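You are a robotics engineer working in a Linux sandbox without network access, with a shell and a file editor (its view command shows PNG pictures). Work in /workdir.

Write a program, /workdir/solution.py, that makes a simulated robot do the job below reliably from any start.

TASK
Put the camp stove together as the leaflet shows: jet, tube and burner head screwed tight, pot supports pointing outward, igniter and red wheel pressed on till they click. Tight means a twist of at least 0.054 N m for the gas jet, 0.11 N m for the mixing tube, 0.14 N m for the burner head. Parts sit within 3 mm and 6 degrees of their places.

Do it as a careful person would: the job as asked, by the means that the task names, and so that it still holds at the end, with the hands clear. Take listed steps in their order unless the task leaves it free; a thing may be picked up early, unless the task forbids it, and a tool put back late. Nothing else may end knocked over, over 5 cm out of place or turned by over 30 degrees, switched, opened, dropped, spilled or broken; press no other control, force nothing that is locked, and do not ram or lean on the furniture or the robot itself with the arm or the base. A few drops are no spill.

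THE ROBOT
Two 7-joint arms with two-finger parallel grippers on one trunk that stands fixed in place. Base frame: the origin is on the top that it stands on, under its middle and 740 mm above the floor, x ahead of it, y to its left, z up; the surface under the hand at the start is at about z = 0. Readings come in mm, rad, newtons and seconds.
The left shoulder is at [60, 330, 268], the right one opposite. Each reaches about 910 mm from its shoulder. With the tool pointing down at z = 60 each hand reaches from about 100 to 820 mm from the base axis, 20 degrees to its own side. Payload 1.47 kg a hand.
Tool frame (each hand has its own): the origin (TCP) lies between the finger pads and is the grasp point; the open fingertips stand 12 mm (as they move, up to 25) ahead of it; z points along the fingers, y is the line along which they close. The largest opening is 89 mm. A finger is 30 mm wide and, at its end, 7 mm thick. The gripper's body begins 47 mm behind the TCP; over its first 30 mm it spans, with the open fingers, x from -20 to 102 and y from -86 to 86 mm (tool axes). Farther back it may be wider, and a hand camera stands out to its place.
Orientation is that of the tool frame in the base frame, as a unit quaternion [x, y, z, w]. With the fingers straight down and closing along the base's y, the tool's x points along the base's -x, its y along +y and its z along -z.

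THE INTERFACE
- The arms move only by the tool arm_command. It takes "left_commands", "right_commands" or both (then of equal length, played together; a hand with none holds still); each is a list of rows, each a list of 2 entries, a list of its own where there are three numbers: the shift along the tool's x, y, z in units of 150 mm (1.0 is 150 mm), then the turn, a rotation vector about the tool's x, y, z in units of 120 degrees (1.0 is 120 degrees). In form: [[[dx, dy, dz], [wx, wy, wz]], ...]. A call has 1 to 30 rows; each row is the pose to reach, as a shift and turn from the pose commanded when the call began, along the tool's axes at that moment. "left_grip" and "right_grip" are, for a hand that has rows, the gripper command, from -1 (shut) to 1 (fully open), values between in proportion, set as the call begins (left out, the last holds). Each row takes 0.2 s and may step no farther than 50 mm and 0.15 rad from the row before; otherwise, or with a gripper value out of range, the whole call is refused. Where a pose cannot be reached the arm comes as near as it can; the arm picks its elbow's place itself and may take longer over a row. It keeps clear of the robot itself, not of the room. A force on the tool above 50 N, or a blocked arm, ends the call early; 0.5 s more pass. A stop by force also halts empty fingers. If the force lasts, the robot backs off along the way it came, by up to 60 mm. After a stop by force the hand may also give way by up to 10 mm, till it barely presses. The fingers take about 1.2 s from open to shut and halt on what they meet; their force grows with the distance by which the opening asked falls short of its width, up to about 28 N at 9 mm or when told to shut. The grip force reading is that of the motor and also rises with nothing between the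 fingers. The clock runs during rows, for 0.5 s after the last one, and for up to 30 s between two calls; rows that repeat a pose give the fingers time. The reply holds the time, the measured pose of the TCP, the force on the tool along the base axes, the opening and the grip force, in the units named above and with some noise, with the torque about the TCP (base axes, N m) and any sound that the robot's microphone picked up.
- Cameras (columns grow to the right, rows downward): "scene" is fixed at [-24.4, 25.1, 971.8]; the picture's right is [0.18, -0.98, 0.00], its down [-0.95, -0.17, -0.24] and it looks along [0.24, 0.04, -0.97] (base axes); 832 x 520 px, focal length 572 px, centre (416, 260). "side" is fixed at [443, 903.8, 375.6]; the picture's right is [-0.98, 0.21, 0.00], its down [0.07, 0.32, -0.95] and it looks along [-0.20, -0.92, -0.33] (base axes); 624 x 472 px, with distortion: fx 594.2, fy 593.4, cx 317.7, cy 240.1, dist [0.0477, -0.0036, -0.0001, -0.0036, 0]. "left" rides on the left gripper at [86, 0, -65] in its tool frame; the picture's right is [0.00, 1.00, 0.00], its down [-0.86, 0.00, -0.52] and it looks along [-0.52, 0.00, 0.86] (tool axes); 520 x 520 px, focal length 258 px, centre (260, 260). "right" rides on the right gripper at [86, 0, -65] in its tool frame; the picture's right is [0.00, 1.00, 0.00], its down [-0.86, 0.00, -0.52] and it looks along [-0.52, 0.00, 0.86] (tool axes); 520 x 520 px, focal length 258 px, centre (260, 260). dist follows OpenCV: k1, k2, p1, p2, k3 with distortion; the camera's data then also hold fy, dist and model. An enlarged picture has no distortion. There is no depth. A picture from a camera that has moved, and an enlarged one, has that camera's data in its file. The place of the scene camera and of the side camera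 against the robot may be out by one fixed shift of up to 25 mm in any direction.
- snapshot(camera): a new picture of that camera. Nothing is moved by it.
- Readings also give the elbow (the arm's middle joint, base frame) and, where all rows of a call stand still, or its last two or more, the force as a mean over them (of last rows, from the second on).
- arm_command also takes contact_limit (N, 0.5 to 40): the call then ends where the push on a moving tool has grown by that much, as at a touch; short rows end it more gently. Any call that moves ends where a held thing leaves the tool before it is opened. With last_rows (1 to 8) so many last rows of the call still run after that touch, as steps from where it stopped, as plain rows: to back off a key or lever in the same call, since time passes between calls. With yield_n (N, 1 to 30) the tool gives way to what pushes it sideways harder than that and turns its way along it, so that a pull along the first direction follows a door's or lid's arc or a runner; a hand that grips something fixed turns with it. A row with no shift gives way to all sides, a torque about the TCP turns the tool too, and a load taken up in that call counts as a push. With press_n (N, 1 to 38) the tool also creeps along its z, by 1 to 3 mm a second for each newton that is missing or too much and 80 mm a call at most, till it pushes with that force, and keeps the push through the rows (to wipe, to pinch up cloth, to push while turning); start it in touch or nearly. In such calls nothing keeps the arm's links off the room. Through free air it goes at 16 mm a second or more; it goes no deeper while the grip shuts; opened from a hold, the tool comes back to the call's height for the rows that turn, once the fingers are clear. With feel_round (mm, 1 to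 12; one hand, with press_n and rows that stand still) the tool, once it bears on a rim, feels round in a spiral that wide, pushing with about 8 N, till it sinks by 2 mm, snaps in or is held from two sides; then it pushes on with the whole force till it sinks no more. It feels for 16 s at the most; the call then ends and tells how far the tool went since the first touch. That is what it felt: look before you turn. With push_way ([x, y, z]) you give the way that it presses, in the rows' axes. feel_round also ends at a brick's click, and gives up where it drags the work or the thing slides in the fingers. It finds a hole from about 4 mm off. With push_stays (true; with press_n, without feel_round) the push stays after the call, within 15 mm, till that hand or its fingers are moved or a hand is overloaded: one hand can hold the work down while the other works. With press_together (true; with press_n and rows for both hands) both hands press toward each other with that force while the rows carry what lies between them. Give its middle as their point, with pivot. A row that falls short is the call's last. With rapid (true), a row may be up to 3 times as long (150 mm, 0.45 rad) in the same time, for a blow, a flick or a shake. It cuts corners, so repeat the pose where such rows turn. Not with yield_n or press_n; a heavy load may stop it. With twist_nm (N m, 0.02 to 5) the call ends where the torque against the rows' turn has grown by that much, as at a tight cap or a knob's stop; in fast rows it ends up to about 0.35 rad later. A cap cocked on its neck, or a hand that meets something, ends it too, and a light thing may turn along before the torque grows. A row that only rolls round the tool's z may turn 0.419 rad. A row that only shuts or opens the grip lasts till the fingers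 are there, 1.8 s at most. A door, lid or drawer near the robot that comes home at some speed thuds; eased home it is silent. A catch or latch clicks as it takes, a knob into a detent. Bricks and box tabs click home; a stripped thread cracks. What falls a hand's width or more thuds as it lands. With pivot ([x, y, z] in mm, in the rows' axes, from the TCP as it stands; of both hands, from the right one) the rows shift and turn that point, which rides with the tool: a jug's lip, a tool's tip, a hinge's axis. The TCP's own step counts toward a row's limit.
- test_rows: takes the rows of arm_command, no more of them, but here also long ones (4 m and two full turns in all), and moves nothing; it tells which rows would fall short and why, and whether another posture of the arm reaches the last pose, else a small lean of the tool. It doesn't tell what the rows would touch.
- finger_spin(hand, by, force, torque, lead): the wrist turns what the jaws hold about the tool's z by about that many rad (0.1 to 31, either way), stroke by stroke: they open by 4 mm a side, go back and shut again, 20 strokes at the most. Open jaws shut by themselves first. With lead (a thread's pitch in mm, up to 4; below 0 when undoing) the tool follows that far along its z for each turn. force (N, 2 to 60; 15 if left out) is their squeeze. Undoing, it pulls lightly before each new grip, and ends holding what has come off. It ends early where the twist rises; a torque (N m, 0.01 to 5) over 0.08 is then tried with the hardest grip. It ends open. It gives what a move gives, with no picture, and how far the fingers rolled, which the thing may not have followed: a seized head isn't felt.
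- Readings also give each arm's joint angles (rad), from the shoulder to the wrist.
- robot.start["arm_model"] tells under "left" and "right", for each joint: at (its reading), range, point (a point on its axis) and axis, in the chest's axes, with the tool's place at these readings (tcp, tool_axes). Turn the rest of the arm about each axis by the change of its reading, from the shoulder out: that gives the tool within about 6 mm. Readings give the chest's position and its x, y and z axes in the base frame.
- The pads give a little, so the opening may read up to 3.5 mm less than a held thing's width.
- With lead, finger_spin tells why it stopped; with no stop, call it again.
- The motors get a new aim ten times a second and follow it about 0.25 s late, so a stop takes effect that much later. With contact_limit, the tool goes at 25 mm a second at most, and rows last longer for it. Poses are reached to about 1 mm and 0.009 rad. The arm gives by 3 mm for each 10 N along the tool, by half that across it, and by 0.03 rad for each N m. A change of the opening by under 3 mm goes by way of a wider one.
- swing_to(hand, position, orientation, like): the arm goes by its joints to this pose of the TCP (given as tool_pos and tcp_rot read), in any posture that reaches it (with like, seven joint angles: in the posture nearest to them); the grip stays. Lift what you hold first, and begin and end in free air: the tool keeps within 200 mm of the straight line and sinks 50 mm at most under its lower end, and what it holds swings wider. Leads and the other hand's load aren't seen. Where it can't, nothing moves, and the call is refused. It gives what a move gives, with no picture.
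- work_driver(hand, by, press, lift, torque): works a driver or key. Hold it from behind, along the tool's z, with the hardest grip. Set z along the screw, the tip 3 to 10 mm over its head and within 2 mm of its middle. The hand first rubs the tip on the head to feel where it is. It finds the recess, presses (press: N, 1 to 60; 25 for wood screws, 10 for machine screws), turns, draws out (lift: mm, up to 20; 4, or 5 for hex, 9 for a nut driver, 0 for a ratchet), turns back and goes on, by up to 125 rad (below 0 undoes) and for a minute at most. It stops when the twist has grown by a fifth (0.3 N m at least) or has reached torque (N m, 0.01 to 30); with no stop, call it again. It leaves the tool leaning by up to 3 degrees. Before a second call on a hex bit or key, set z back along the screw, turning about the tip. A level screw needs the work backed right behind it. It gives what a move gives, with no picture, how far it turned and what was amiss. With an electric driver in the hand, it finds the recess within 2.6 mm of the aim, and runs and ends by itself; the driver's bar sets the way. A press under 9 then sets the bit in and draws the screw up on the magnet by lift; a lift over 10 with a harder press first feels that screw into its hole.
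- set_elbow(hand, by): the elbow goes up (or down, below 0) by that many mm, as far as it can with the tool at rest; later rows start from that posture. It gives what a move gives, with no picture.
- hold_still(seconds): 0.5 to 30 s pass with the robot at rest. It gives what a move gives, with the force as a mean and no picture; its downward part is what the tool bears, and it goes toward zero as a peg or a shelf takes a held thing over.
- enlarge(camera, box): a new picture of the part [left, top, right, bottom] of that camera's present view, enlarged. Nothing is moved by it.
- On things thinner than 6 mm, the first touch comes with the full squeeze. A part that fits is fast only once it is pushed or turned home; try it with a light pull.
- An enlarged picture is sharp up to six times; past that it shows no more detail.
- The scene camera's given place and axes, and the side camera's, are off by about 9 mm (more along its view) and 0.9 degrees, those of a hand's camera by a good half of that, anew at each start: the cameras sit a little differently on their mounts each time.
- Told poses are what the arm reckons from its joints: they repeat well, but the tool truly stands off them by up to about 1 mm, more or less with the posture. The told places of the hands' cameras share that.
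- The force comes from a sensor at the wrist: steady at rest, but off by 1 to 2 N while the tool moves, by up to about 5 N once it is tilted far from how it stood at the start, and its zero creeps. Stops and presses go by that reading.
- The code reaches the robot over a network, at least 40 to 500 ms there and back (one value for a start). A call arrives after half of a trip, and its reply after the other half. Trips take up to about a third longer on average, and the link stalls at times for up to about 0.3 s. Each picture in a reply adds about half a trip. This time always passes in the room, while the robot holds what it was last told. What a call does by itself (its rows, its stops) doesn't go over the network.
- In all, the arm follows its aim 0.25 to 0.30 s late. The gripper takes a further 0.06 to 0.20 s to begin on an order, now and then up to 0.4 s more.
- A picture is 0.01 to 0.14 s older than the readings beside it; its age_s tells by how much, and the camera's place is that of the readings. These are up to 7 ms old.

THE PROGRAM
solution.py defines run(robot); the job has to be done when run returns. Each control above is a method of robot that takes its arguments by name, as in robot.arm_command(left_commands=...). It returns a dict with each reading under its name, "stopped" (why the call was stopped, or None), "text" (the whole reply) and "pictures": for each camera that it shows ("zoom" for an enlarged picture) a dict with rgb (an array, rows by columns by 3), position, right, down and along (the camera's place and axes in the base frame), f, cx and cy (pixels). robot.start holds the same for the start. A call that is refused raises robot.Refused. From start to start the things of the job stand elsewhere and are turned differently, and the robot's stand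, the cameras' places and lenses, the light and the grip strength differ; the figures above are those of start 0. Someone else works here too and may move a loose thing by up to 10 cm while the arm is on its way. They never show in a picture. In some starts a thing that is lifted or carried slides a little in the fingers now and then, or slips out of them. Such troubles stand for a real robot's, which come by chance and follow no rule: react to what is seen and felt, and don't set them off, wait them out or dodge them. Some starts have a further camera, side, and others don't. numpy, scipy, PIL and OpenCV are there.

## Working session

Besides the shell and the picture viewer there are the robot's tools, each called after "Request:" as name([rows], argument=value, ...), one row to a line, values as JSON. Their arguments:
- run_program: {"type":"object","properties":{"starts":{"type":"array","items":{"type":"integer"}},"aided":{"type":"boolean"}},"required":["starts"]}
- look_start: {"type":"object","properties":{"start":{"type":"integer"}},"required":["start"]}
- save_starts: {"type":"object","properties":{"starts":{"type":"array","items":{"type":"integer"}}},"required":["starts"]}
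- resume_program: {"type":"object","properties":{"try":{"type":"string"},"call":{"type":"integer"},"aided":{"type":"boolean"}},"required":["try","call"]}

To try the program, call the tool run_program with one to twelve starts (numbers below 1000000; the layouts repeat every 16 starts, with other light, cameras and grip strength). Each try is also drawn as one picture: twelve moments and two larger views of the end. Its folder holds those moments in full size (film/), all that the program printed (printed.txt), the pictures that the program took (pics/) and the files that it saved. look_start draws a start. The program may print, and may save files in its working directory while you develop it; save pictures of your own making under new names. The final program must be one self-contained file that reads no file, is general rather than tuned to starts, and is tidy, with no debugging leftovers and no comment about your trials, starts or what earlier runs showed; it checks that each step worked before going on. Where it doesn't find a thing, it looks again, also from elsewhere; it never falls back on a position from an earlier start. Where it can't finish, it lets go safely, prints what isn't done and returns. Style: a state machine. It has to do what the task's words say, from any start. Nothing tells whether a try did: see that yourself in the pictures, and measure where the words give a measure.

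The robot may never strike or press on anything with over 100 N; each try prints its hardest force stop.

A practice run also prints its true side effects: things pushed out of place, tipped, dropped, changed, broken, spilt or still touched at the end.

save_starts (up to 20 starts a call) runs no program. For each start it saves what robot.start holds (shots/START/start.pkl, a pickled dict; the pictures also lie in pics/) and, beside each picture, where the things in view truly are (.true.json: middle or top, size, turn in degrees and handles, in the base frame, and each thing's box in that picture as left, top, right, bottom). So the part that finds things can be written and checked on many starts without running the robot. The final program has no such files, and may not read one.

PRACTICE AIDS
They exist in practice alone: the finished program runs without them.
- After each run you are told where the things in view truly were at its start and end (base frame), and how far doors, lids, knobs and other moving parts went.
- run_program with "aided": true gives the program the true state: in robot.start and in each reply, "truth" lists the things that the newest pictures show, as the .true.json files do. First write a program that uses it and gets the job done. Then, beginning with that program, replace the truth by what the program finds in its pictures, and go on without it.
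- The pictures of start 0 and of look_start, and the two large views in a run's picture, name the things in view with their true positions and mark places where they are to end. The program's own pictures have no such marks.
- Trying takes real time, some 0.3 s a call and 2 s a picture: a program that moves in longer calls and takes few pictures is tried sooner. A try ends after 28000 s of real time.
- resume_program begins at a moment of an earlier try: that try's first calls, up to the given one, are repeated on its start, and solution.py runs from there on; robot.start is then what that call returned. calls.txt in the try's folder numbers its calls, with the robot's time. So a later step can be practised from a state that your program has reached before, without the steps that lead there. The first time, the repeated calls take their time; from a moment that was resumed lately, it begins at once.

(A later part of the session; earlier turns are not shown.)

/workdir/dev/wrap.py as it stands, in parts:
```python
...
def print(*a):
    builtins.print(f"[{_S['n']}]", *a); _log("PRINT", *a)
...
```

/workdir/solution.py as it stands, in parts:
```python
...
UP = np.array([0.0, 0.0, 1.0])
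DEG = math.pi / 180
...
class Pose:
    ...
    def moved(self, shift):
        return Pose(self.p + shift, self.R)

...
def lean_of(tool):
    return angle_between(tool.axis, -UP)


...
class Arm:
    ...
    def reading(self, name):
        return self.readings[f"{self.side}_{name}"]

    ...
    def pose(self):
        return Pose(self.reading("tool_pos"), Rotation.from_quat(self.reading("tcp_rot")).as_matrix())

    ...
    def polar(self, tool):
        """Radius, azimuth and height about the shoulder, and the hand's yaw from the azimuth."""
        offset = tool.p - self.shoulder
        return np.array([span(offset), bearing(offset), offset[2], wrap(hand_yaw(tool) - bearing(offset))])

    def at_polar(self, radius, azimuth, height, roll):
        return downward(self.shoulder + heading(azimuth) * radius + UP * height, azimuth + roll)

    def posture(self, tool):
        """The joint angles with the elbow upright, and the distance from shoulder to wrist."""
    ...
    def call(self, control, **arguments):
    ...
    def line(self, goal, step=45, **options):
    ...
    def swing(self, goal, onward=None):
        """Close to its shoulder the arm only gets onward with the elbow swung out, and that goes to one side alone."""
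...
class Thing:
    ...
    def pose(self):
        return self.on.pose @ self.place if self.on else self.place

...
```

Request:
run_program(starts=[3000,3001,3002,3003,3004,3005,3006,3007,3008,3009,3010,3011])

```text
start 3000: the program ran to its end; ended at 815 s after 514 calls; force stops 0; side effects: none; picture: runs/033_start3000/film.png
truly, at the start (base frame, mm): stove base middle [308.0, 76.0, 17.0], turned -107.0 degrees; air collar middle [417.0, 269.0, 9.0], turned -57.0 degrees; wind guard middle [286.0, 406.0, 7.0], turned -92.0 degrees; pot support middle [143.0, -201.0, 56.0], turned -80.0 degrees; pot support middle [191.0, -192.0, 56.0], turned -80.0 degrees; pot support middle [238.0, -184.0, 56.0], turned -80.0 degrees; pot support middle [285.0, -176.0, 56.0], turned -80.0 degrees; gas jet middle [249.0, -53.0, 8.0], turned -162.0 degrees; mixing tube middle [125.0, 235.0, 29.0], turned 33.0 degrees; burner head middle [323.0, 220.0, 16.0], turned -146.0 degrees; igniter middle [443.0, -86.0, 31.0], turned -2.0 degrees; valve wheel middle [406.0, -182.0, 9.0], turned 57.0 degrees; leaflet middle [599.0, 131.0, 133.0], turned -88.0 degrees; peg block middle [340.0, -88.0, 11.0], turned -90.0 degrees; slotted rest middle [214.0, -187.0, 14.0], turned -80.0 degrees
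truly, at the end (base frame, mm): stove base middle [309.0, 78.0, 17.0], turned -108.0 degrees; air collar middle [324.0, 73.0, 23.0], turned -44.0 degrees; wind guard middle [324.0, 74.0, 66.0], turned -131.0 degrees; pot support middle [264.0, 43.0, 58.0], turned -153.0 degrees; pot support middle [382.0, 103.0, 58.0], turned 26.0 degrees; pot support middle [295.0, 130.0, 58.0], turned 116.0 degrees; pot support middle [353.0, 16.0, 58.0], turned -64.0 degrees; gas jet middle [324.0, 73.0, 34.0], turned 58.0 degrees; mixing tube middle [324.0, 73.0, 43.0], turned -165.0 degrees; burner head middle [324.0, 73.0, 77.0], turned -18.0 degrees; igniter middle [367.0, 59.0, 46.0], turned 25.0 degrees; valve wheel middle [236.0, 102.0, 31.0], turned 174.0 degrees
gas jet: 0.28 N m after 3.04 turns
gas jet: 0.4 mm high, 0.3 mm aside, leaning by 0.1 degrees
mixing tube: 0.20 N m after 2.98 turns
mixing tube: 0.0 mm high, 0.1 mm aside, leaning by 0.0 degrees
air collar: 0.4 mm high, 0.6 mm aside, leaning by 0.6 degrees
wind guard: -0.1 mm high, 0.3 mm aside, leaning by 0.0 degrees
burner head: 0.33 N m after 3.05 turns
burner head: -0.3 mm high, 0.2 mm aside, leaning by 0.0 degrees
igniter: 0.2 mm high, 0.4 mm aside, leaning by 0.4 degrees
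pot support: -0.2 mm high, 0.5 mm aside, leaning by 3.8 degrees
pot support: -0.2 mm high, 0.8 mm aside, leaning by 2.1 degrees
pot support: -0.3 mm high, 1.2 mm aside, leaning by 0.5 degrees
pot support: -0.2 mm high, 0.4 mm aside, leaning by 0.3 degrees
valve wheel: 0.2 mm high, 0.2 mm aside, leaning by 0.2 degrees
The stove is put together.

start 3001: the program ran to its end; ended at 781 s after 541 calls; force stops 0; side effects: none; picture: runs/033_start3001/film.png
truly, at the start (base frame, mm): stove base middle [248.0, 156.0, 17.0], turned 91.0 degrees; air collar middle [322.0, 285.0, 9.0], turned 90.0 degrees; wind guard middle [230.0, 403.0, 7.0], turned 153.0 degrees; pot support middle [191.0, -124.0, 56.0], turned -87.0 degrees; pot support middle [239.0, -122.0, 56.0], turned -87.0 degrees; pot support middle [287.0, -119.0, 56.0], turned -87.0 degrees; pot support middle [335.0, -117.0, 56.0], turned -87.0 degrees; gas jet middle [264.0, 305.0, 8.0], turned 30.0 degrees; mixing tube middle [316.0, 419.0, 29.0], turned -170.0 degrees; burner head middle [235.0, 10.0, 16.0], turned 20.0 degrees; igniter middle [179.0, 50.0, 31.0], turned -32.0 degrees; valve wheel middle [420.0, 131.0, 9.0], turned -32.0 degrees; leaflet middle [623.0, 77.0, 133.0], turned -101.0 degrees; slotted rest middle [263.0, -119.0, 14.0], turned -87.0 degrees; peg block middle [340.0, 12.0, 11.0], turned -90.0 degrees
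truly, at the end (base frame, mm): stove base middle [247.0, 156.0, 17.0], turned 87.0 degrees; air collar middle [231.0, 158.0, 23.0], turned 132.0 degrees; wind guard middle [232.0, 157.0, 66.0], turned 100.0 degrees; pot support middle [275.0, 109.0, 58.0], turned -48.0 degrees; pot support middle [187.0, 207.0, 58.0], turned 132.0 degrees; pot support middle [280.0, 201.0, 58.0], turned 42.0 degrees; pot support middle [182.0, 112.0, 58.0], turned -138.0 degrees; gas jet middle [232.0, 157.0, 34.0], turned 147.0 degrees; mixing tube middle [232.0, 157.0, 43.0], turned 23.0 degrees; burner head middle [232.0, 157.0, 77.0], turned 121.0 degrees; igniter middle [186.0, 160.0, 46.0], turned -138.0 degrees; valve wheel middle [324.0, 152.0, 31.0], turned -50.0 degrees
gas jet: 0.22 N m after 3.01 turns
gas jet: 0.7 mm high, 0.5 mm aside, leaning by 0.1 degrees
mixing tube: 0.20 N m after 3.02 turns
mixing tube: -0.1 mm high, 0.1 mm aside, leaning by 0.1 degrees
air collar: 0.2 mm high, 0.7 mm aside, leaning by 0.6 degrees
wind guard: -0.0 mm high, 0.2 mm aside, leaning by 0.1 degrees
burner head: 0.27 N m after 3.05 turns
burner head: -0.3 mm high, 0.1 mm aside, leaning by 0.2 degrees
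igniter: -0.7 mm high, 0.8 mm aside, leaning by 0.1 degrees
pot support: -0.3 mm high, 0.9 mm aside, leaning by 0.3 degrees
pot support: -0.1 mm high, 1.2 mm aside, leaning by 3.7 degrees
pot support: -0.1 mm high, 0.5 mm aside, leaning by 1.5 degrees
pot support: 0.3 mm high, 0.6 mm aside, leaning by 3.8 degrees
valve wheel: 0.2 mm high, 0.1 mm aside, leaning by 0.2 degrees
The stove is put together.

start 3002: the program ran to its end; ended at 871 s after 558 calls; force stops 0; side effects: none; picture: runs/033_start3002/film.png
truly, at the start (base frame, mm): stove base middle [188.0, 23.0, 17.0], turned 174.0 degrees; air collar middle [383.0, 392.0, 9.0], turned -15.0 degrees; wind guard middle [372.0, 216.0, 7.0], turned -155.0 degrees; pot support middle [136.0, -132.0, 56.0], turned -89.0 degrees; pot support middle [184.0, -131.0, 56.0], turned -89.0 degrees; pot support middle [232.0, -130.0, 56.0], turned -89.0 degrees; pot support middle [280.0, -129.0, 56.0], turned -89.0 degrees; gas jet middle [440.0, 49.0, 8.0], turned -128.0 degrees; mixing tube middle [213.0, 301.0, 29.0], turned 143.0 degrees; burner head middle [196.0, 220.0, 16.0], turned -112.0 degrees; igniter middle [327.0, 173.0, 31.0], turned -41.0 degrees; valve wheel middle [323.0, -226.0, 9.0], turned -92.0 degrees; leaflet middle [614.0, -1.0, 133.0], turned -97.0 degrees; peg block middle [340.0, -38.0, 11.0], turned -90.0 degrees; slotted rest middle [208.0, -129.0, 14.0], turned -89.0 degrees
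truly, at the end (base frame, mm): stove base middle [188.0, 24.0, 17.0], turned 173.0 degrees; air collar middle [187.0, 8.0, 23.0], turned 84.0 degrees; wind guard middle [186.0, 8.0, 66.0], turned 118.0 degrees; pot support middle [134.0, -33.0, 58.0], turned -142.0 degrees; pot support middle [239.0, 50.0, 58.0], turned 38.0 degrees; pot support middle [145.0, 61.0, 58.0], turned 128.0 degrees; pot support middle [226.0, -43.0, 58.0], turned -52.0 degrees; gas jet middle [186.0, 8.0, 34.0], turned 23.0 degrees; mixing tube middle [186.0, 8.0, 43.0], turned 167.0 degrees; burner head middle [186.0, 8.0, 77.0], turned -16.0 degrees; igniter middle [181.0, -37.0, 46.0], turned -62.0 degrees; valve wheel middle [197.0, 100.0, 31.0], turned -23.0 degrees
gas jet: 0.20 N m after 3.01 turns
gas jet: 0.7 mm high, 0.5 mm aside, leaning by 0.1 degrees
mixing tube: 0.19 N m after 2.98 turns
mixing tube: -0.1 mm high, 0.1 mm aside, leaning by 0.1 degrees
air collar: 0.3 mm high, 0.6 mm aside, leaning by 0.4 degrees
wind guard: -0.1 mm high, 0.5 mm aside, leaning by 0.1 degrees
burner head: 0.27 N m after 3.05 turns
burner head: -0.4 mm high, 0.1 mm aside, leaning by 0.1 degrees
igniter: -0.2 mm high, 0.1 mm aside, leaning by 0.1 degrees
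pot support: 0.1 mm high, 0.5 mm aside, leaning by 3.9 degrees
pot support: -0.1 mm high, 0.6 mm aside, leaning by 3.9 degrees
pot support: -0.2 mm high, 0.9 mm aside, leaning by 0.4 degrees
pot support: -0.2 mm high, 0.6 mm aside, leaning by 2.6 degrees
valve wheel: 0.5 mm high, 0.2 mm aside, leaning by 0.4 degrees
The stove is put together.

start 3003: the program ran to its end; ended at 714 s after 516 calls; force stops 0; side effects: none; picture: runs/033_start3003/film.png
truly, at the start (base frame, mm): stove base middle [247.0, 104.0, 17.0], turned -84.0 degrees; air collar middle [356.0, 280.0, 9.0], turned 101.0 degrees; wind guard middle [417.0, 389.0, 7.0], turned -80.0 degrees; pot support middle [196.0, -122.0, 56.0], turned -95.0 degrees; pot support middle [244.0, -127.0, 56.0], turned -95.0 degrees; pot support middle [291.0, -131.0, 56.0], turned -95.0 degrees; pot support middle [339.0, -136.0, 56.0], turned -95.0 degrees; gas jet middle [182.0, 277.0, 8.0], turned 161.0 degrees; mixing tube middle [195.0, 406.0, 29.0], turned -144.0 degrees; burner head middle [241.0, 265.0, 16.0], turned -160.0 degrees; igniter middle [431.0, -10.0, 31.0], turned 174.0 degrees; valve wheel middle [416.0, -264.0, 9.0], turned -57.0 degrees; leaflet middle [604.0, -20.0, 133.0], turned -85.0 degrees; peg block middle [340.0, -38.0, 11.0], turned -90.0 degrees; slotted rest middle [268.0, -128.0, 14.0], turned -95.0 degrees
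truly, at the end (base frame, mm): stove base middle [247.0, 105.0, 17.0], turned -84.0 degrees; air collar middle [263.0, 107.0, 23.0], turned 137.0 degrees; wind guard middle [263.0, 106.0, 66.0], turned -126.0 degrees; pot support middle [221.0, 57.0, 58.0], turned -129.0 degrees; pot support middle [304.0, 157.0, 58.0], turned 51.0 degrees; pot support middle [213.0, 147.0, 58.0], turned 140.0 degrees; pot support middle [312.0, 66.0, 58.0], turned -40.0 degrees; gas jet middle [262.0, 106.0, 34.0], turned -100.0 degrees; mixing tube middle [262.0, 106.0, 43.0], turned -19.0 degrees; burner head middle [262.0, 106.0, 77.0], turned -38.0 degrees; igniter middle [308.0, 111.0, 46.0], turned -122.0 degrees; valve wheel middle [171.0, 97.0, 31.0], turned 83.0 degrees
gas jet: 0.28 N m after 3.01 turns
gas jet: 0.8 mm high, 0.5 mm aside, leaning by 0.1 degrees
mixing tube: 0.20 N m after 2.98 turns
mixing tube: -0.0 mm high, 0.1 mm aside, leaning by 0.0 degrees
air collar: 0.3 mm high, 0.5 mm aside, leaning by 0.7 degrees
wind guard: 0.1 mm high, 0.4 mm aside, leaning by 0.0 degrees
burner head: 0.28 N m after 3.05 turns
burner head: -0.3 mm high, 0.1 mm aside, leaning by 0.1 degrees
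igniter: 0.5 mm high, 0.5 mm aside, leaning by 0.1 degrees
pot support: -0.0 mm high, 0.9 mm aside, leaning by 0.3 degrees
pot support: -0.3 mm high, 0.3 mm aside, leaning by 0.4 degrees
pot support: -0.3 mm high, 1.3 mm aside, leaning by 1.9 degrees
pot support: -0.4 mm high, 0.3 mm aside, leaning by 0.1 degrees
valve wheel: 0.3 mm high, 0.4 mm aside, leaning by 0.3 degrees
The stove is put together.

start 3004: the program ran to its end; ended at 755 s after 522 calls; force stops 0; side effects: none; picture: runs/033_start3004/film.png
truly, at the start (base frame, mm): stove base middle [266.0, 71.0, 17.0], turned 102.0 degrees; air collar middle [171.0, 294.0, 9.0], turned 93.0 degrees; wind guard middle [213.0, 224.0, 7.0], turned -171.0 degrees; pot support middle [317.0, -192.0, 56.0], turned -111.0 degrees; pot support middle [362.0, -209.0, 56.0], turned -111.0 degrees; pot support middle [407.0, -226.0, 56.0], turned -111.0 degrees; pot support middle [452.0, -243.0, 56.0], turned -111.0 degrees; gas jet middle [411.0, 67.0, 8.0], turned -59.0 degrees; mixing tube middle [491.0, 72.0, 29.0], turned 37.0 degrees; burner head middle [344.0, 259.0, 16.0], turned -88.0 degrees; igniter middle [132.0, -99.0, 31.0], turned 94.0 degrees; valve wheel middle [403.0, -99.0, 9.0], turned -47.0 degrees; slotted rest middle [385.0, -216.0, 14.0], turned -111.0 degrees; leaflet middle [645.0, 98.0, 133.0], turned -84.0 degrees; peg block middle [340.0, -88.0, 11.0], turned -90.0 degrees
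truly, at the end (base frame, mm): stove base middle [266.0, 70.0, 17.0], turned 102.0 degrees; air collar middle [251.0, 67.0, 23.0], turned -45.0 degrees; wind guard middle [251.0, 67.0, 66.0], turned -149.0 degrees; pot support middle [195.0, 103.0, 58.0], turned 147.0 degrees; pot support middle [306.0, 31.0, 58.0], turned -34.0 degrees; pot support middle [215.0, 10.0, 58.0], turned -123.0 degrees; pot support middle [287.0, 123.0, 58.0], turned 57.0 degrees; gas jet middle [251.0, 67.0, 34.0], turned 72.0 degrees; mixing tube middle [251.0, 67.0, 43.0], turned -161.0 degrees; burner head middle [251.0, 67.0, 77.0], turned 28.0 degrees; igniter middle [206.0, 57.0, 46.0], turned -75.0 degrees; valve wheel middle [341.0, 86.0, 31.0], turned -35.0 degrees
gas jet: 0.27 N m after 3.01 turns
gas jet: 0.4 mm high, 0.2 mm aside, leaning by 0.4 degrees
mixing tube: 0.20 N m after 3.01 turns
mixing tube: 0.3 mm high, 0.1 mm aside, leaning by 0.1 degrees
air collar: 0.3 mm high, 0.4 mm aside, leaning by 0.4 degrees
wind guard: -0.1 mm high, 0.3 mm aside, leaning by 0.1 degrees
burner head: 0.25 N m after 3.05 turns
burner head: -0.2 mm high, 0.1 mm aside, leaning by 0.1 degrees
igniter: 0.4 mm high, 0.5 mm aside, leaning by 0.1 degrees
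pot support: -0.2 mm high, 2.2 mm aside, leaning by 3.8 degrees
pot support: -0.6 mm high, 0.7 mm aside, leaning by 3.5 degrees
pot support: -0.1 mm high, 0.2 mm aside, leaning by 1.8 degrees
pot support: 0.4 mm high, 0.9 mm aside, leaning by 3.9 degrees
valve wheel: 0.6 mm high, 0.1 mm aside, leaning by 0.4 degrees
The stove is put together.

start 3005: the program ran to its end; ended at 840 s after 584 calls; force stops 0; side effects: none; picture: runs/033_start3005/film.png
truly, at the start (base frame, mm): stove base middle [427.0, -194.0, 17.0], turned -43.0 degrees; air collar middle [79.0, -211.0, 9.0], turned 11.0 degrees; wind guard middle [183.0, -331.0, 7.0], turned 63.0 degrees; pot support middle [485.0, -567.0, 56.0], turned -8.0 degrees; pot support middle [492.0, -520.0, 56.0], turned -8.0 degrees; pot support middle [499.0, -472.0, 56.0], turned -8.0 degrees; pot support middle [506.0, -425.0, 56.0], turned -8.0 degrees; gas jet middle [347.0, -337.0, 8.0], turned -46.0 degrees; mixing tube middle [323.0, 3.0, 29.0], turned 157.0 degrees; burner head middle [252.0, -106.0, 16.0], turned 176.0 degrees; igniter middle [586.0, -403.0, 31.0], turned 59.0 degrees; valve wheel middle [727.0, -383.0, 9.0], turned 59.0 degrees; leaflet middle [609.0, -14.0, 133.0], turned -56.0 degrees; slotted rest middle [495.0, -496.0, 14.0], turned -8.0 degrees; peg block middle [515.0, -317.0, 11.0], turned -45.0 degrees
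truly, at the end (base frame, mm): stove base middle [427.0, -194.0, 17.0], turned -43.0 degrees; air collar middle [437.0, -183.0, 23.0], turned 1.0 degrees; wind guard middle [438.0, -183.0, 66.0], turned 59.0 degrees; pot support middle [502.0, -181.0, 58.0], turned 2.0 degrees; pot support middle [436.0, -116.0, 58.0], turned 92.0 degrees; pot support middle [440.0, -248.0, 58.0], turned -88.0 degrees; pot support middle [373.0, -185.0, 58.0], turned -178.0 degrees; gas jet middle [438.0, -183.0, 34.0], turned -133.0 degrees; mixing tube middle [438.0, -183.0, 43.0], turned -51.0 degrees; burner head middle [438.0, -183.0, 77.0], turned -63.0 degrees; igniter middle [469.0, -149.0, 46.0], turned 92.0 degrees; valve wheel middle [375.0, -250.0, 31.0], turned -178.0 degrees
gas jet: 0.22 N m after 3.01 turns
gas jet: 0.7 mm high, 0.5 mm aside, leaning by 0.1 degrees
mixing tube: 0.19 N m after 3.00 turns
mixing tube: -0.1 mm high, 0.1 mm aside, leaning by 0.1 degrees
air collar: 0.3 mm high, 0.5 mm aside, leaning by 0.3 degrees
wind guard: -0.2 mm high, 0.1 mm aside, leaning by 0.0 degrees
burner head: 0.25 N m after 3.05 turns
burner head: -0.4 mm high, 0.2 mm aside, leaning by 0.2 degrees
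igniter: -0.6 mm high, 0.7 mm aside, leaning by 0.0 degrees
pot support: -0.3 mm high, 0.6 mm aside, leaning by 0.4 degrees
pot support: 0.0 mm high, 0.9 mm aside, leaning by 4.0 degrees
grasp: the pot support has left the fingers
pot support: -0.4 mm high, 0.7 mm aside, leaning by 0.4 degrees
pot support: -0.3 mm high, 0.6 mm aside, leaning by 0.4 degrees
valve wheel: 0.6 mm high, 0.3 mm aside, leaning by 0.3 degrees
The stove is put together.

start 3006: the program ran to its end; ended at 776 s after 552 calls; force stops 0; side effects: none; picture: runs/033_start3006/film.png
truly, at the start (base frame, mm): stove base middle [355.0, 265.0, 17.0], turned 178.0 degrees; air collar middle [437.0, 87.0, 9.0], turned -120.0 degrees; wind guard middle [49.0, 159.0, 7.0], turned 107.0 degrees; pot support middle [130.0, -177.0, 56.0], turned -99.0 degrees; pot support middle [177.0, -184.0, 56.0], turned -99.0 degrees; pot support middle [225.0, -191.0, 56.0], turned -99.0 degrees; pot support middle [272.0, -198.0, 56.0], turned -99.0 degrees; gas jet middle [357.0, -92.0, 8.0], turned 14.0 degrees; mixing tube middle [263.0, -87.0, 29.0], turned 116.0 degrees; burner head middle [342.0, 4.0, 16.0], turned -173.0 degrees; igniter middle [448.0, -180.0, 31.0], turned -51.0 degrees; valve wheel middle [175.0, -339.0, 9.0], turned -70.0 degrees; leaflet middle [625.0, -101.0, 133.0], turned -97.0 degrees; peg block middle [340.0, -188.0, 11.0], turned -90.0 degrees; slotted rest middle [201.0, -186.0, 14.0], turned -99.0 degrees
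truly, at the end (base frame, mm): stove base middle [355.0, 265.0, 17.0], turned 177.0 degrees; air collar middle [355.0, 250.0, 23.0], turned -109.0 degrees; wind guard middle [354.0, 250.0, 66.0], turned 133.0 degrees; pot support middle [305.0, 207.0, 58.0], turned -138.0 degrees; pot support middle [398.0, 201.0, 58.0], turned -48.0 degrees; pot support middle [403.0, 293.0, 58.0], turned 42.0 degrees; pot support middle [311.0, 297.0, 58.0], turned 132.0 degrees; gas jet middle [355.0, 249.0, 34.0], turned -153.0 degrees; mixing tube middle [355.0, 249.0, 43.0], turned -143.0 degrees; burner head middle [355.0, 249.0, 77.0], turned -25.0 degrees; igniter middle [352.0, 203.0, 46.0], turned 67.0 degrees; valve wheel middle [359.0, 341.0, 31.0], turned -158.0 degrees
gas jet: 0.24 N m after 3.01 turns
gas jet: 0.6 mm high, 0.3 mm aside, leaning by 0.1 degrees
mixing tube: 0.19 N m after 3.00 turns
mixing tube: 0.2 mm high, 0.1 mm aside, leaning by 0.2 degrees
air collar: 0.2 mm high, 0.8 mm aside, leaning by 0.4 degrees
wind guard: -0.1 mm high, 0.2 mm aside, leaning by 0.0 degrees
burner head: 0.30 N m after 3.04 turns
burner head: -0.2 mm high, 0.1 mm aside, leaning by 0.2 degrees
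igniter: 0.1 mm high, 0.1 mm aside, leaning by 0.1 degrees
pot support: -0.6 mm high, 0.3 mm aside, leaning by 2.2 degrees
pot support: -0.3 mm high, 0.6 mm aside, leaning by 0.1 degrees
pot support: -0.2 mm high, 1.1 mm aside, leaning by 1.3 degrees
pot support: -0.1 mm high, 0.4 mm aside, leaning by 0.4 degrees
valve wheel: 0.4 mm high, 0.3 mm aside, leaning by 0.3 degrees
The stove is put together.

start 3007: the program ran to its end; ended at 795 s after 550 calls; force stops 0; side effects: none; picture: runs/033_start3007/film.png
truly, at the start (base frame, mm): stove base middle [287.0, 56.0, 17.0], turned -89.0 degrees; air collar middle [220.0, -70.0, 9.0], turned -126.0 degrees; wind guard middle [232.0, 289.0, 7.0], turned -107.0 degrees; pot support middle [217.0, -240.0, 56.0], turned -86.0 degrees; pot support middle [265.0, -237.0, 56.0], turned -86.0 degrees; pot support middle [313.0, -234.0, 56.0], turned -86.0 degrees; pot support middle [361.0, -231.0, 56.0], turned -86.0 degrees; gas jet middle [467.0, -12.0, 8.0], turned -115.0 degrees; mixing tube middle [416.0, 153.0, 29.0], turned 74.0 degrees; burner head middle [406.0, 248.0, 16.0], turned -28.0 degrees; igniter middle [233.0, 162.0, 31.0], turned -50.0 degrees; valve wheel middle [508.0, -200.0, 9.0], turned 18.0 degrees; leaflet middle [597.0, 89.0, 133.0], turned -88.0 degrees; peg block middle [340.0, -88.0, 11.0], turned -90.0 degrees; slotted rest middle [289.0, -234.0, 14.0], turned -86.0 degrees
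truly, at the end (base frame, mm): stove base middle [288.0, 56.0, 17.0], turned -90.0 degrees; air collar middle [304.0, 55.0, 23.0], turned 50.0 degrees; wind guard middle [303.0, 56.0, 66.0], turned -144.0 degrees; pot support middle [256.0, 8.0, 58.0], turned -135.0 degrees; pot support middle [350.0, 103.0, 58.0], turned 45.0 degrees; pot support middle [256.0, 103.0, 58.0], turned 135.0 degrees; pot support middle [349.0, 10.0, 58.0], turned -45.0 degrees; gas jet middle [303.0, 56.0, 34.0], turned -180.0 degrees; mixing tube middle [303.0, 56.0, 43.0], turned -136.0 degrees; burner head middle [303.0, 56.0, 77.0], turned 89.0 degrees; igniter middle [349.0, 56.0, 46.0], turned 40.0 degrees; valve wheel middle [211.0, 56.0, 31.0], turned 107.0 degrees
gas jet: 0.19 N m after 3.01 turns
gas jet: 0.7 mm high, 0.5 mm aside, leaning by 0.1 degrees
mixing tube: 0.19 N m after 3.00 turns
mixing tube: 0.1 mm high, 0.1 mm aside, leaning by 0.1 degrees
air collar: 0.3 mm high, 0.7 mm aside, leaning by 0.5 degrees
wind guard: -0.1 mm high, 0.4 mm aside, leaning by 0.1 degrees
burner head: 0.27 N m after 3.05 turns
burner head: -0.1 mm high, 0.0 mm aside, leaning by 0.0 degrees
igniter: 0.0 mm high, 0.4 mm aside, leaning by 0.3 degrees
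pot support: -0.1 mm high, 0.6 mm aside, leaning by 3.9 degrees
pot support: -0.0 mm high, 1.1 mm aside, leaning by 3.3 degrees
pot support: 0.2 mm high, 1.5 mm aside, leaning by 4.1 degrees
pot support: -0.2 mm high, 0.2 mm aside, leaning by 0.4 degrees
valve wheel: 0.6 mm high, 0.3 mm aside, leaning by 0.4 degrees
The stove is put together.

start 3008: the program ran to its end; ended at 887 s after 518 calls; force stops 0; side effects: none; picture: runs/033_start3008/film.png
truly, at the start (base frame, mm): stove base middle [238.0, 104.0, 17.0], turned 110.0 degrees; air collar middle [398.0, 201.0, 9.0], turned 167.0 degrees; wind guard middle [486.0, 376.0, 7.0], turned 162.0 degrees; pot support middle [191.0, -145.0, 56.0], turned -85.0 degrees; pot support middle [238.0, -141.0, 56.0], turned -85.0 degrees; pot support middle [286.0, -137.0, 56.0], turned -85.0 degrees; pot support middle [334.0, -133.0, 56.0], turned -85.0 degrees; gas jet middle [187.0, 388.0, 8.0], turned 4.0 degrees; mixing tube middle [250.0, 377.0, 29.0], turned 30.0 degrees; burner head middle [429.0, 125.0, 16.0], turned 153.0 degrees; igniter middle [118.0, -155.0, 31.0], turned -125.0 degrees; valve wheel middle [253.0, 267.0, 9.0], turned -25.0 degrees; leaflet middle [603.0, 104.0, 133.0], turned -85.0 degrees; peg block middle [340.0, -38.0, 11.0], turned -90.0 degrees; slotted rest middle [262.0, -138.0, 14.0], turned -85.0 degrees
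truly, at the end (base frame, mm): stove base middle [239.0, 103.0, 17.0], turned 110.0 degrees; air collar middle [225.0, 97.0, 23.0], turned -129.0 degrees; wind guard middle [225.0, 98.0, 66.0], turned -170.0 degrees; pot support middle [196.0, 37.0, 58.0], turned -115.0 degrees; pot support middle [253.0, 158.0, 58.0], turned 65.0 degrees; pot support middle [166.0, 126.0, 58.0], turned 155.0 degrees; pot support middle [283.0, 71.0, 58.0], turned -25.0 degrees; gas jet middle [224.0, 98.0, 34.0], turned 35.0 degrees; mixing tube middle [224.0, 98.0, 43.0], turned 140.0 degrees; burner head middle [224.0, 98.0, 77.0], turned -71.0 degrees; igniter middle [181.0, 82.0, 46.0], turned -57.0 degrees; valve wheel middle [311.0, 129.0, 31.0], turned -64.0 degrees
gas jet: 0.25 N m after 3.01 turns
gas jet: 0.6 mm high, 0.4 mm aside, leaning by 0.1 degrees
mixing tube: 0.20 N m after 3.00 turns
mixing tube: 0.1 mm high, 0.0 mm aside, leaning by 0.1 degrees
air collar: 0.3 mm high, 0.6 mm aside, leaning by 0.7 degrees
wind guard: 0.1 mm high, 0.5 mm aside, leaning by 0.0 degrees
burner head: 0.27 N m after 3.05 turns
burner head: -0.2 mm high, 0.1 mm aside, leaning by 0.2 degrees
igniter: -0.3 mm high, 0.1 mm aside, leaning by 0.0 degrees
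pot support: -0.0 mm high, 0.7 mm aside, leaning by 3.9 degrees
pot support: -0.4 mm high, 0.7 mm aside, leaning by 0.1 degrees
pot support: 0.0 mm high, 0.9 mm aside, leaning by 3.8 degrees
pot support: -0.3 mm high, 0.7 mm aside, leaning by 0.1 degrees
valve wheel: -0.2 mm high, 0.7 mm aside, leaning by 0.2 degrees
The stove is put together.

start 3009: the program ran to its end; ended at 774 s after 387 calls; force stops 0; side effects: none; picture: runs/033_start3009/film.png
truly, at the start (base frame, mm): stove base middle [214.0, 46.0, 17.0], turned 58.0 degrees; air collar middle [164.0, 346.0, 9.0], turned 165.0 degrees; wind guard middle [388.0, 345.0, 7.0], turned -116.0 degrees; pot support middle [225.0, -242.0, 56.0], turned -90.0 degrees; pot support middle [273.0, -242.0, 56.0], turned -90.0 degrees; pot support middle [321.0, -242.0, 56.0], turned -90.0 degrees; pot support middle [369.0, -243.0, 56.0], turned -90.0 degrees; gas jet middle [357.0, -153.0, 8.0], turned -10.0 degrees; mixing tube middle [404.0, 236.0, 29.0], turned 153.0 degrees; burner head middle [387.0, 137.0, 16.0], turned -47.0 degrees; igniter middle [388.0, 33.0, 31.0], turned 169.0 degrees; valve wheel middle [91.0, -179.0, 9.0], turned -173.0 degrees; leaflet middle [572.0, -41.0, 133.0], turned -79.0 degrees; slotted rest middle [297.0, -241.0, 14.0], turned -90.0 degrees; peg block middle [290.0, -138.0, 11.0], turned -90.0 degrees
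truly, at the end (base frame, mm): stove base middle [214.0, 46.0, 17.0], turned 58.0 degrees; air collar middle [200.0, 54.0, 23.0], turned 88.0 degrees; wind guard middle [201.0, 54.0, 66.0], turned -118.0 degrees; pot support middle [225.0, -242.0, 56.0], turned -90.0 degrees; pot support middle [273.0, -242.0, 56.0], turned -90.0 degrees; pot support middle [321.0, -242.0, 56.0], turned -90.0 degrees; pot support middle [369.0, -243.0, 56.0], turned -90.0 degrees; gas jet middle [201.0, 55.0, 34.0], turned 103.0 degrees; mixing tube middle [201.0, 55.0, 43.0], turned -39.0 degrees; burner head middle [351.0, 279.0, 16.0], turned 13.0 degrees; igniter middle [388.0, 33.0, 31.0], turned 169.0 degrees; valve wheel middle [91.0, -179.0, 9.0], turned -173.0 degrees
gas jet: 0.16 N m after 3.00 turns
gas jet: 0.4 mm high, 0.2 mm aside, leaning by 0.1 degrees
mixing tube: 0.36 N m after 3.00 turns
mixing tube: 0.0 mm high, 0.2 mm aside, leaning by 0.2 degrees
air collar: 0.4 mm high, 0.7 mm aside, leaning by 0.1 degrees
wind guard: -0.2 mm high, 0.2 mm aside, leaning by 0.1 degrees
carry: the burner head has left the fingers
carry: swing_to was refused: it found no way there; nothing moved
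carry: swing_to was refused: it found no way there; nothing moved
carry: swing_to was refused: it found no way there; nothing moved
carry: swing_to was refused: it found no way there; nothing moved
carry: swing_to was refused: it found no way there; nothing moved
carry: swing_to was refused: it found no way there; nothing moved
carry: swing_to was refused: it found no way there; nothing moved
carry: swing_to was refused: it found no way there; nothing moved
carry: swing_to was refused: it found no way there; nothing moved
carry: swing_to was refused: it found no way there; nothing moved
carry: swing_to was refused: it found no way there; nothing moved
carry: swing_to was refused: it found no way there; nothing moved
carry: swing_to was refused: it found no way there; nothing moved
carry: swing_to was refused: it found no way there; nothing moved
carry: swing_to was refused: it found no way there; nothing moved
carry: swing_to was refused: it found no way there; nothing moved
carry: swing_to was refused: it found no way there; nothing moved
carry: swing_to was refused: it found no way there; nothing moved
carry: swing_to was refused: it found no way there; nothing moved
carry: swing_to was refused: it found no way there; nothing moved
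carry: swing_to was refused: it found no way there; nothing moved
carry: swing_to was refused: it found no way there; nothing moved
carry: swing_to was refused: it found no way there; nothing moved
carry: swing_to was refused: it found no way there; nothing moved
carry: swing_to was refused: it found no way there; nothing moved
carry: swing_to was refused: it found no way there; nothing moved
carry: swing_to was refused: it found no way there; nothing moved
carry: swing_to was refused: it found no way there; nothing moved
carry: swing_to was refused: it found no way there; nothing moved
carry: swing_to was refused: it found no way there; nothing moved
Not done: burner head, igniter, pot support, pot support, pot support, pot support, valve wheel

start 3010: the program ran to its end; ended at 896 s after 600 calls; force stops 0; side effects: none; picture: runs/033_start3010/film.png
truly, at the start (base frame, mm): stove base middle [153.0, 100.0, 17.0], turned -7.0 degrees; air collar middle [410.0, 40.0, 9.0], turned 121.0 degrees; wind guard middle [394.0, 287.0, 7.0], turned 37.0 degrees; pot support middle [167.0, -166.0, 56.0], turned -92.0 degrees; pot support middle [215.0, -168.0, 56.0], turned -92.0 degrees; pot support middle [263.0, -170.0, 56.0], turned -92.0 degrees; pot support middle [311.0, -172.0, 56.0], turned -92.0 degrees; gas jet middle [76.0, -76.0, 8.0], turned 19.0 degrees; mixing tube middle [355.0, 184.0, 29.0], turned -28.0 degrees; burner head middle [148.0, 251.0, 16.0], turned -178.0 degrees; igniter middle [299.0, -263.0, 31.0], turned 27.0 degrees; valve wheel middle [327.0, 74.0, 9.0], turned 139.0 degrees; leaflet middle [570.0, 56.0, 133.0], turned -93.0 degrees; peg block middle [290.0, -88.0, 11.0], turned -90.0 degrees; slotted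 rest middle [239.0, -168.0, 14.0], turned -92.0 degrees
truly, at the end (base frame, mm): stove base middle [153.0, 101.0, 17.0], turned -7.0 degrees; air collar middle [155.0, 115.0, 23.0], turned 69.0 degrees; wind guard middle [154.0, 117.0, 66.0], turned 55.0 degrees; pot support middle [195.0, 66.0, 58.0], turned -51.0 degrees; pot support middle [102.0, 75.0, 58.0], turned -141.0 degrees; pot support middle [205.0, 156.0, 58.0], turned 38.0 degrees; pot support middle [115.0, 166.0, 58.0], turned 128.0 degrees; gas jet middle [155.0, 116.0, 34.0], turned -36.0 degrees; mixing tube middle [155.0, 116.0, 43.0], turned 55.0 degrees; burner head middle [155.0, 116.0, 77.0], turned -62.0 degrees; igniter middle [160.0, 162.0, 46.0], turned 129.0 degrees; valve wheel middle [144.0, 25.0, 31.0], turned 177.0 degrees
aim: swing_to was refused: it found no way there; nothing moved
gas jet: 0.12 N m after 3.00 turns
gas jet: 0.4 mm high, 0.2 mm aside, leaning by 0.2 degrees
mixing tube: 0.20 N m after 2.99 turns
mixing tube: -0.1 mm high, 0.1 mm aside, leaning by 0.0 degrees
air collar: 0.4 mm high, 0.5 mm aside, leaning by 0.6 degrees
wind guard: -0.0 mm high, 0.4 mm aside, leaning by 0.1 degrees
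burner head: 0.25 N m after 3.05 turns
burner head: -0.3 mm high, 0.1 mm aside, leaning by 0.1 degrees
igniter: 0.9 mm high, 0.4 mm aside, leaning by 0.1 degrees
pot support: -0.2 mm high, 0.7 mm aside, leaning by 0.3 degrees
pot support: -0.3 mm high, 1.2 mm aside, leaning by 3.4 degrees
pot support: -0.1 mm high, 1.0 mm aside, leaning by 0.6 degrees
pot support: -0.1 mm high, 1.1 mm aside, leaning by 0.5 degrees
valve wheel: 0.3 mm high, 0.1 mm aside, leaning by 0.2 degrees
The stove is put together.

start 3011: the program ran to its end; ended at 549 s after 380 calls; force stops 0; side effects: none; picture: runs/033_start3011/film.png
truly, at the start (base frame, mm): stove base middle [272.0, 40.0, 17.0], turned -88.0 degrees; air collar middle [330.0, 370.0, 9.0], turned 167.0 degrees; wind guard middle [21.0, 175.0, 7.0], turned 58.0 degrees; pot support middle [71.0, -146.0, 56.0], turned -105.0 degrees; pot support middle [117.0, -159.0, 56.0], turned -105.0 degrees; pot support middle [164.0, -171.0, 56.0], turned -105.0 degrees; pot support middle [210.0, -183.0, 56.0], turned -105.0 degrees; gas jet middle [214.0, 269.0, 8.0], turned 154.0 degrees; mixing tube middle [252.0, 350.0, 29.0], turned -128.0 degrees; burner head middle [235.0, 207.0, 16.0], turned 94.0 degrees; igniter middle [141.0, 129.0, 31.0], turned 3.0 degrees; valve wheel middle [177.0, -277.0, 9.0], turned -66.0 degrees; leaflet middle [549.0, 96.0, 133.0], turned -87.0 degrees; peg block middle [290.0, -88.0, 11.0], turned -90.0 degrees; slotted rest middle [141.0, -164.0, 14.0], turned -105.0 degrees
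truly, at the end (base frame, mm): stove base middle [272.0, 40.0, 17.0], turned -88.0 degrees; air collar middle [288.0, 40.0, 23.0], turned -162.0 degrees; wind guard middle [21.0, 175.0, 7.0], turned 58.0 degrees; pot support middle [71.0, -146.0, 56.0], turned -105.0 degrees; pot support middle [117.0, -159.0, 56.0], turned -105.0 degrees; pot support middle [164.0, -171.0, 56.0], turned -105.0 degrees; pot support middle [210.0, -183.0, 56.0], turned -105.0 degrees; gas jet middle [287.0, 41.0, 34.0], turned -103.0 degrees; mixing tube middle [287.0, 41.0, 43.0], turned 53.0 degrees; burner head middle [235.0, 207.0, 16.0], turned 94.0 degrees; igniter middle [141.0, 129.0, 31.0], turned 3.0 degrees; valve wheel middle [177.0, -277.0, 9.0], turned -66.0 degrees
gas jet: 0.21 N m after 3.00 turns
gas jet: 0.7 mm high, 0.6 mm aside, leaning by 0.1 degrees
mixing tube: 0.19 N m after 2.98 turns
mixing tube: -0.0 mm high, 0.0 mm aside, leaning by 0.1 degrees
air collar: 0.3 mm high, 0.7 mm aside, leaning by 0.6 degrees
Not done: wind guard, burner head, igniter, pot support, pot support, pot support, pot support, valve wheel
```

```bash
cd /workdir; ls runs/033_start3009 | head; grep -n "" runs/033_start3009/calls.txt | sed -n 275,345p | cut -c1-330
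```

```text
calls.txt
film
film.png
pics
printed.txt
solution.py
275:275 470.7 s arm_command
276:276 471.7 s arm_command
277:277 472.0 s enlarge
278:278 478.9 s swing_to
279:279 484.1 s swing_to
280:280 485.3 s swing_to
281:281 486.7 s arm_command
282:282 487.7 s arm_command
283:283 489.9 s arm_command
284:284 492.0 s arm_command
285:285 494.0 s arm_command
286:286 495.0 s arm_command
287:287 495.2 s enlarge
288:288 506.1 s arm_command
289:289 509.1 s swing_to
290:290 510.6 s arm_command
291:291 511.6 s arm_command
292:292 511.8 s enlarge
293:293 513.0 s arm_command
294:294 515.2 s arm_command
295:295 516.2 s arm_command
296:296 517.9 s arm_command
297:297 519.3 s arm_command
298:298 520.8 s arm_command
299:299 522.2 s arm_command
300:300 525.2 s swing_to
301:301 526.7 s arm_command
302:302 527.7 s arm_command
303:303 528.0 s enlarge
304:304 530.1 s arm_command
305:305 531.1 s arm_command
306:306 531.4 s enlarge
307:307 533.2 s arm_command
308:308 534.3 s arm_command
309:309 534.6 s enlarge
310:310 536.5 s arm_command
311:311 537.5 s arm_command
312:312 537.8 s enlarge
313:313 545.2 s arm_command
314:314 547.3 s swing_to
315:315 548.7 s arm_command
316:316 551.1 s arm_command
317:317 553.3 s arm_command
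318:318 554.8 s arm_command
319:319 556.9 s arm_command
320:320 557.8 s arm_command
321:321 558.1 s enlarge
322:322 565.6 s arm_command
323:323 566.8 s arm_command
324:324 573.4 s arm_command
325:325 579.8 s arm_command
326:326 586.1 s arm_command
327:327 592.6 s arm_command
328:328 599.1 s arm_command
329:329 605.8 s arm_command
330:330 612.0 s arm_command
331:331 618.8 s arm_command
332:332 625.4 s arm_command
333:333 632.1 s arm_command
334:334 638.7 s arm_command
335:335 645.5 s arm_command
336:336 652.1 s arm_command
337:337 659.0 s arm_command
338:338 665.7 s arm_command
339:339 672.5 s arm_command
340:340 679.3 s arm_command
341:341 686.1 s arm_command
342:342 692.9 s arm_command
343:343 699.6 s arm_command
344:344 706.1 s arm_command
345:345 712.4 s arm_command
```

View /workdir/runs/033_start3009/film.png

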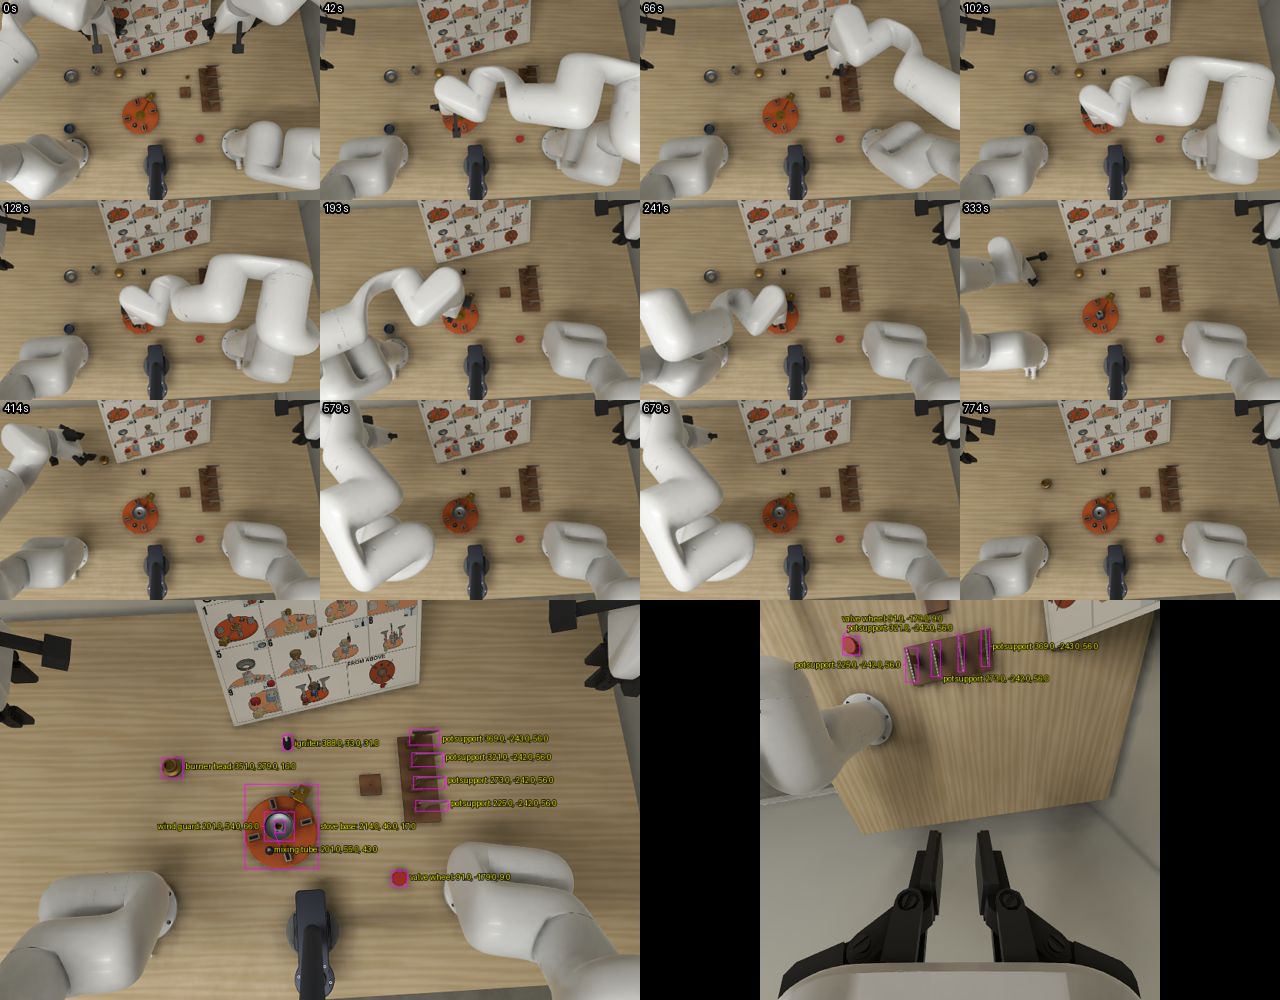

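View /workdir/runs/033_start3011/film.png

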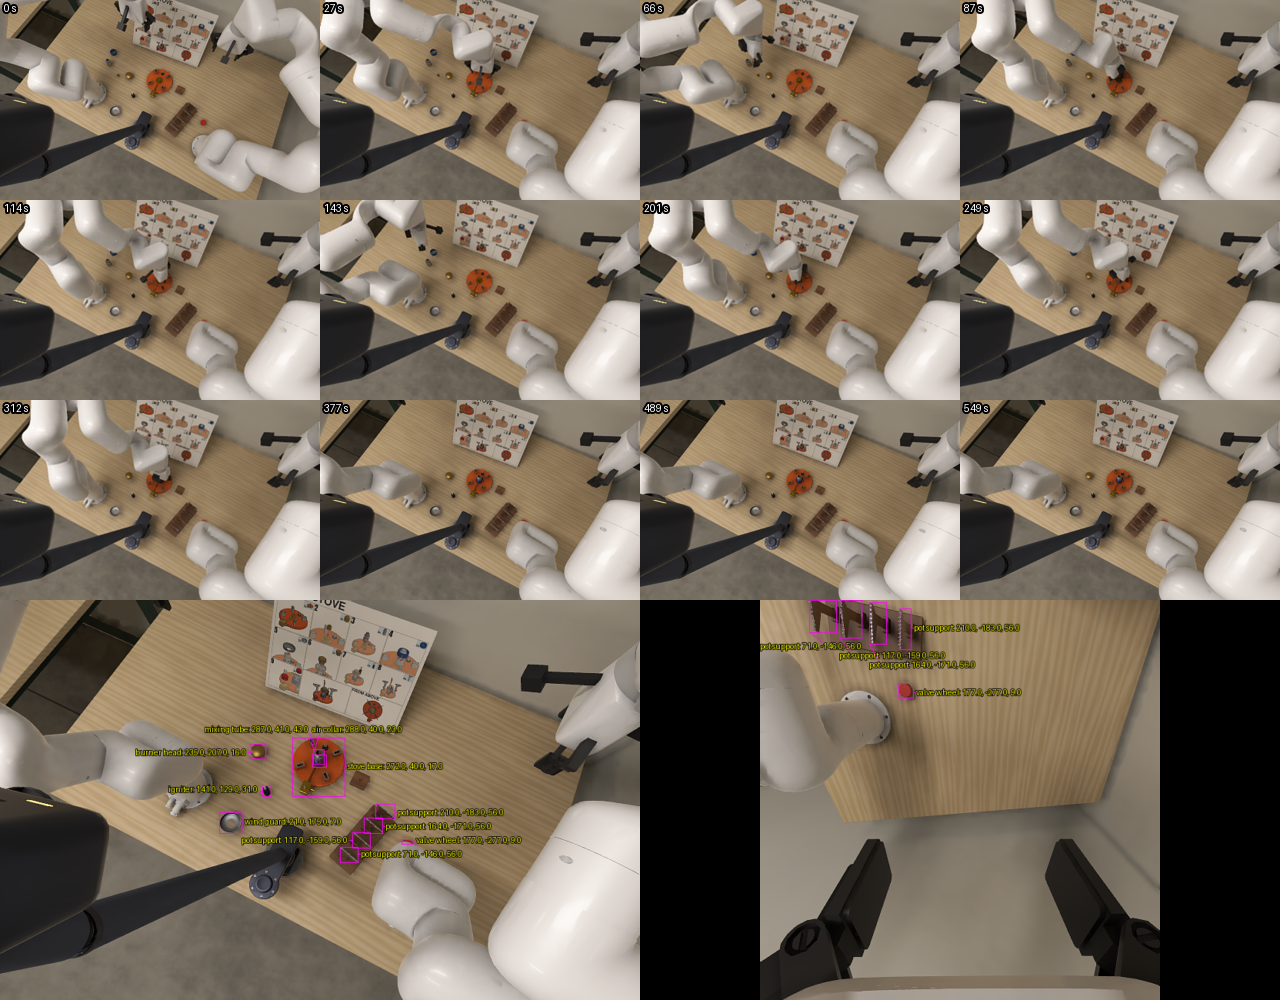

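```bash
cd /workdir; cp solution.py /tmp/solution_033.py; cp -r src /tmp/src_033
cat > dev/x9.py <<'EOF'


def run(robot):
    readings = dict(robot.start)
    print([k for k in readings if 'model' in k])
    model = {s: {"point": [[60, y, 268]]} for s, y in (("left", 330), ("right", -330))}
    robot.start.setdefault("arm_model", model)
    arm = Arm(robot, "left", readings)
    def show(tag):
        print(tag, arm.pose.p.round(), 'polar', (arm.polar(arm.pose) / (1, DEG, 1, DEG)).round(), 'lean', round(lean_of(arm.pose) / DEG),
              'j', (np.array(arm.reading("joint angles")) / DEG).round(), 'nominal', (arm.posture(arm.pose)[0] / DEG).round(), 'elbow', arm.reading("elbow"), 'w', arm.opening)
    show('start')
    print('range', (np.array(robot.start["arm_model"]["left"].get("range", [0])) / DEG).round().tolist())
    r, az, h, roll = arm.polar(arm.pose)
    up = arm.at_polar(np.clip(r, 260, 450), az, h, roll)
    def attempt(tag, fn):
        try:
            print(tag, 'ok', fn())
        except Blocked as e:
            print(tag, 'blocked', e)
        arm.aim = arm.pose
        show(tag)
    attempt('swing same', lambda: arm.swing(arm.pose.moved(UP * 5)))
    attempt('swing upright', lambda: arm.swing(up))
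    attempt('elbow', lambda: arm.call('set_elbow', hand='left', by=300))
    attempt('swing upright', lambda: arm.swing(up))
    attempt('line upright', lambda: arm.line(up))
    attempt('swing neutral', lambda: arm.swing(arm.at_polar(400, az, 300, 0)))
EOF
cat src/*.py dev/x9.py > solution.py
```

```text
(no output)
```

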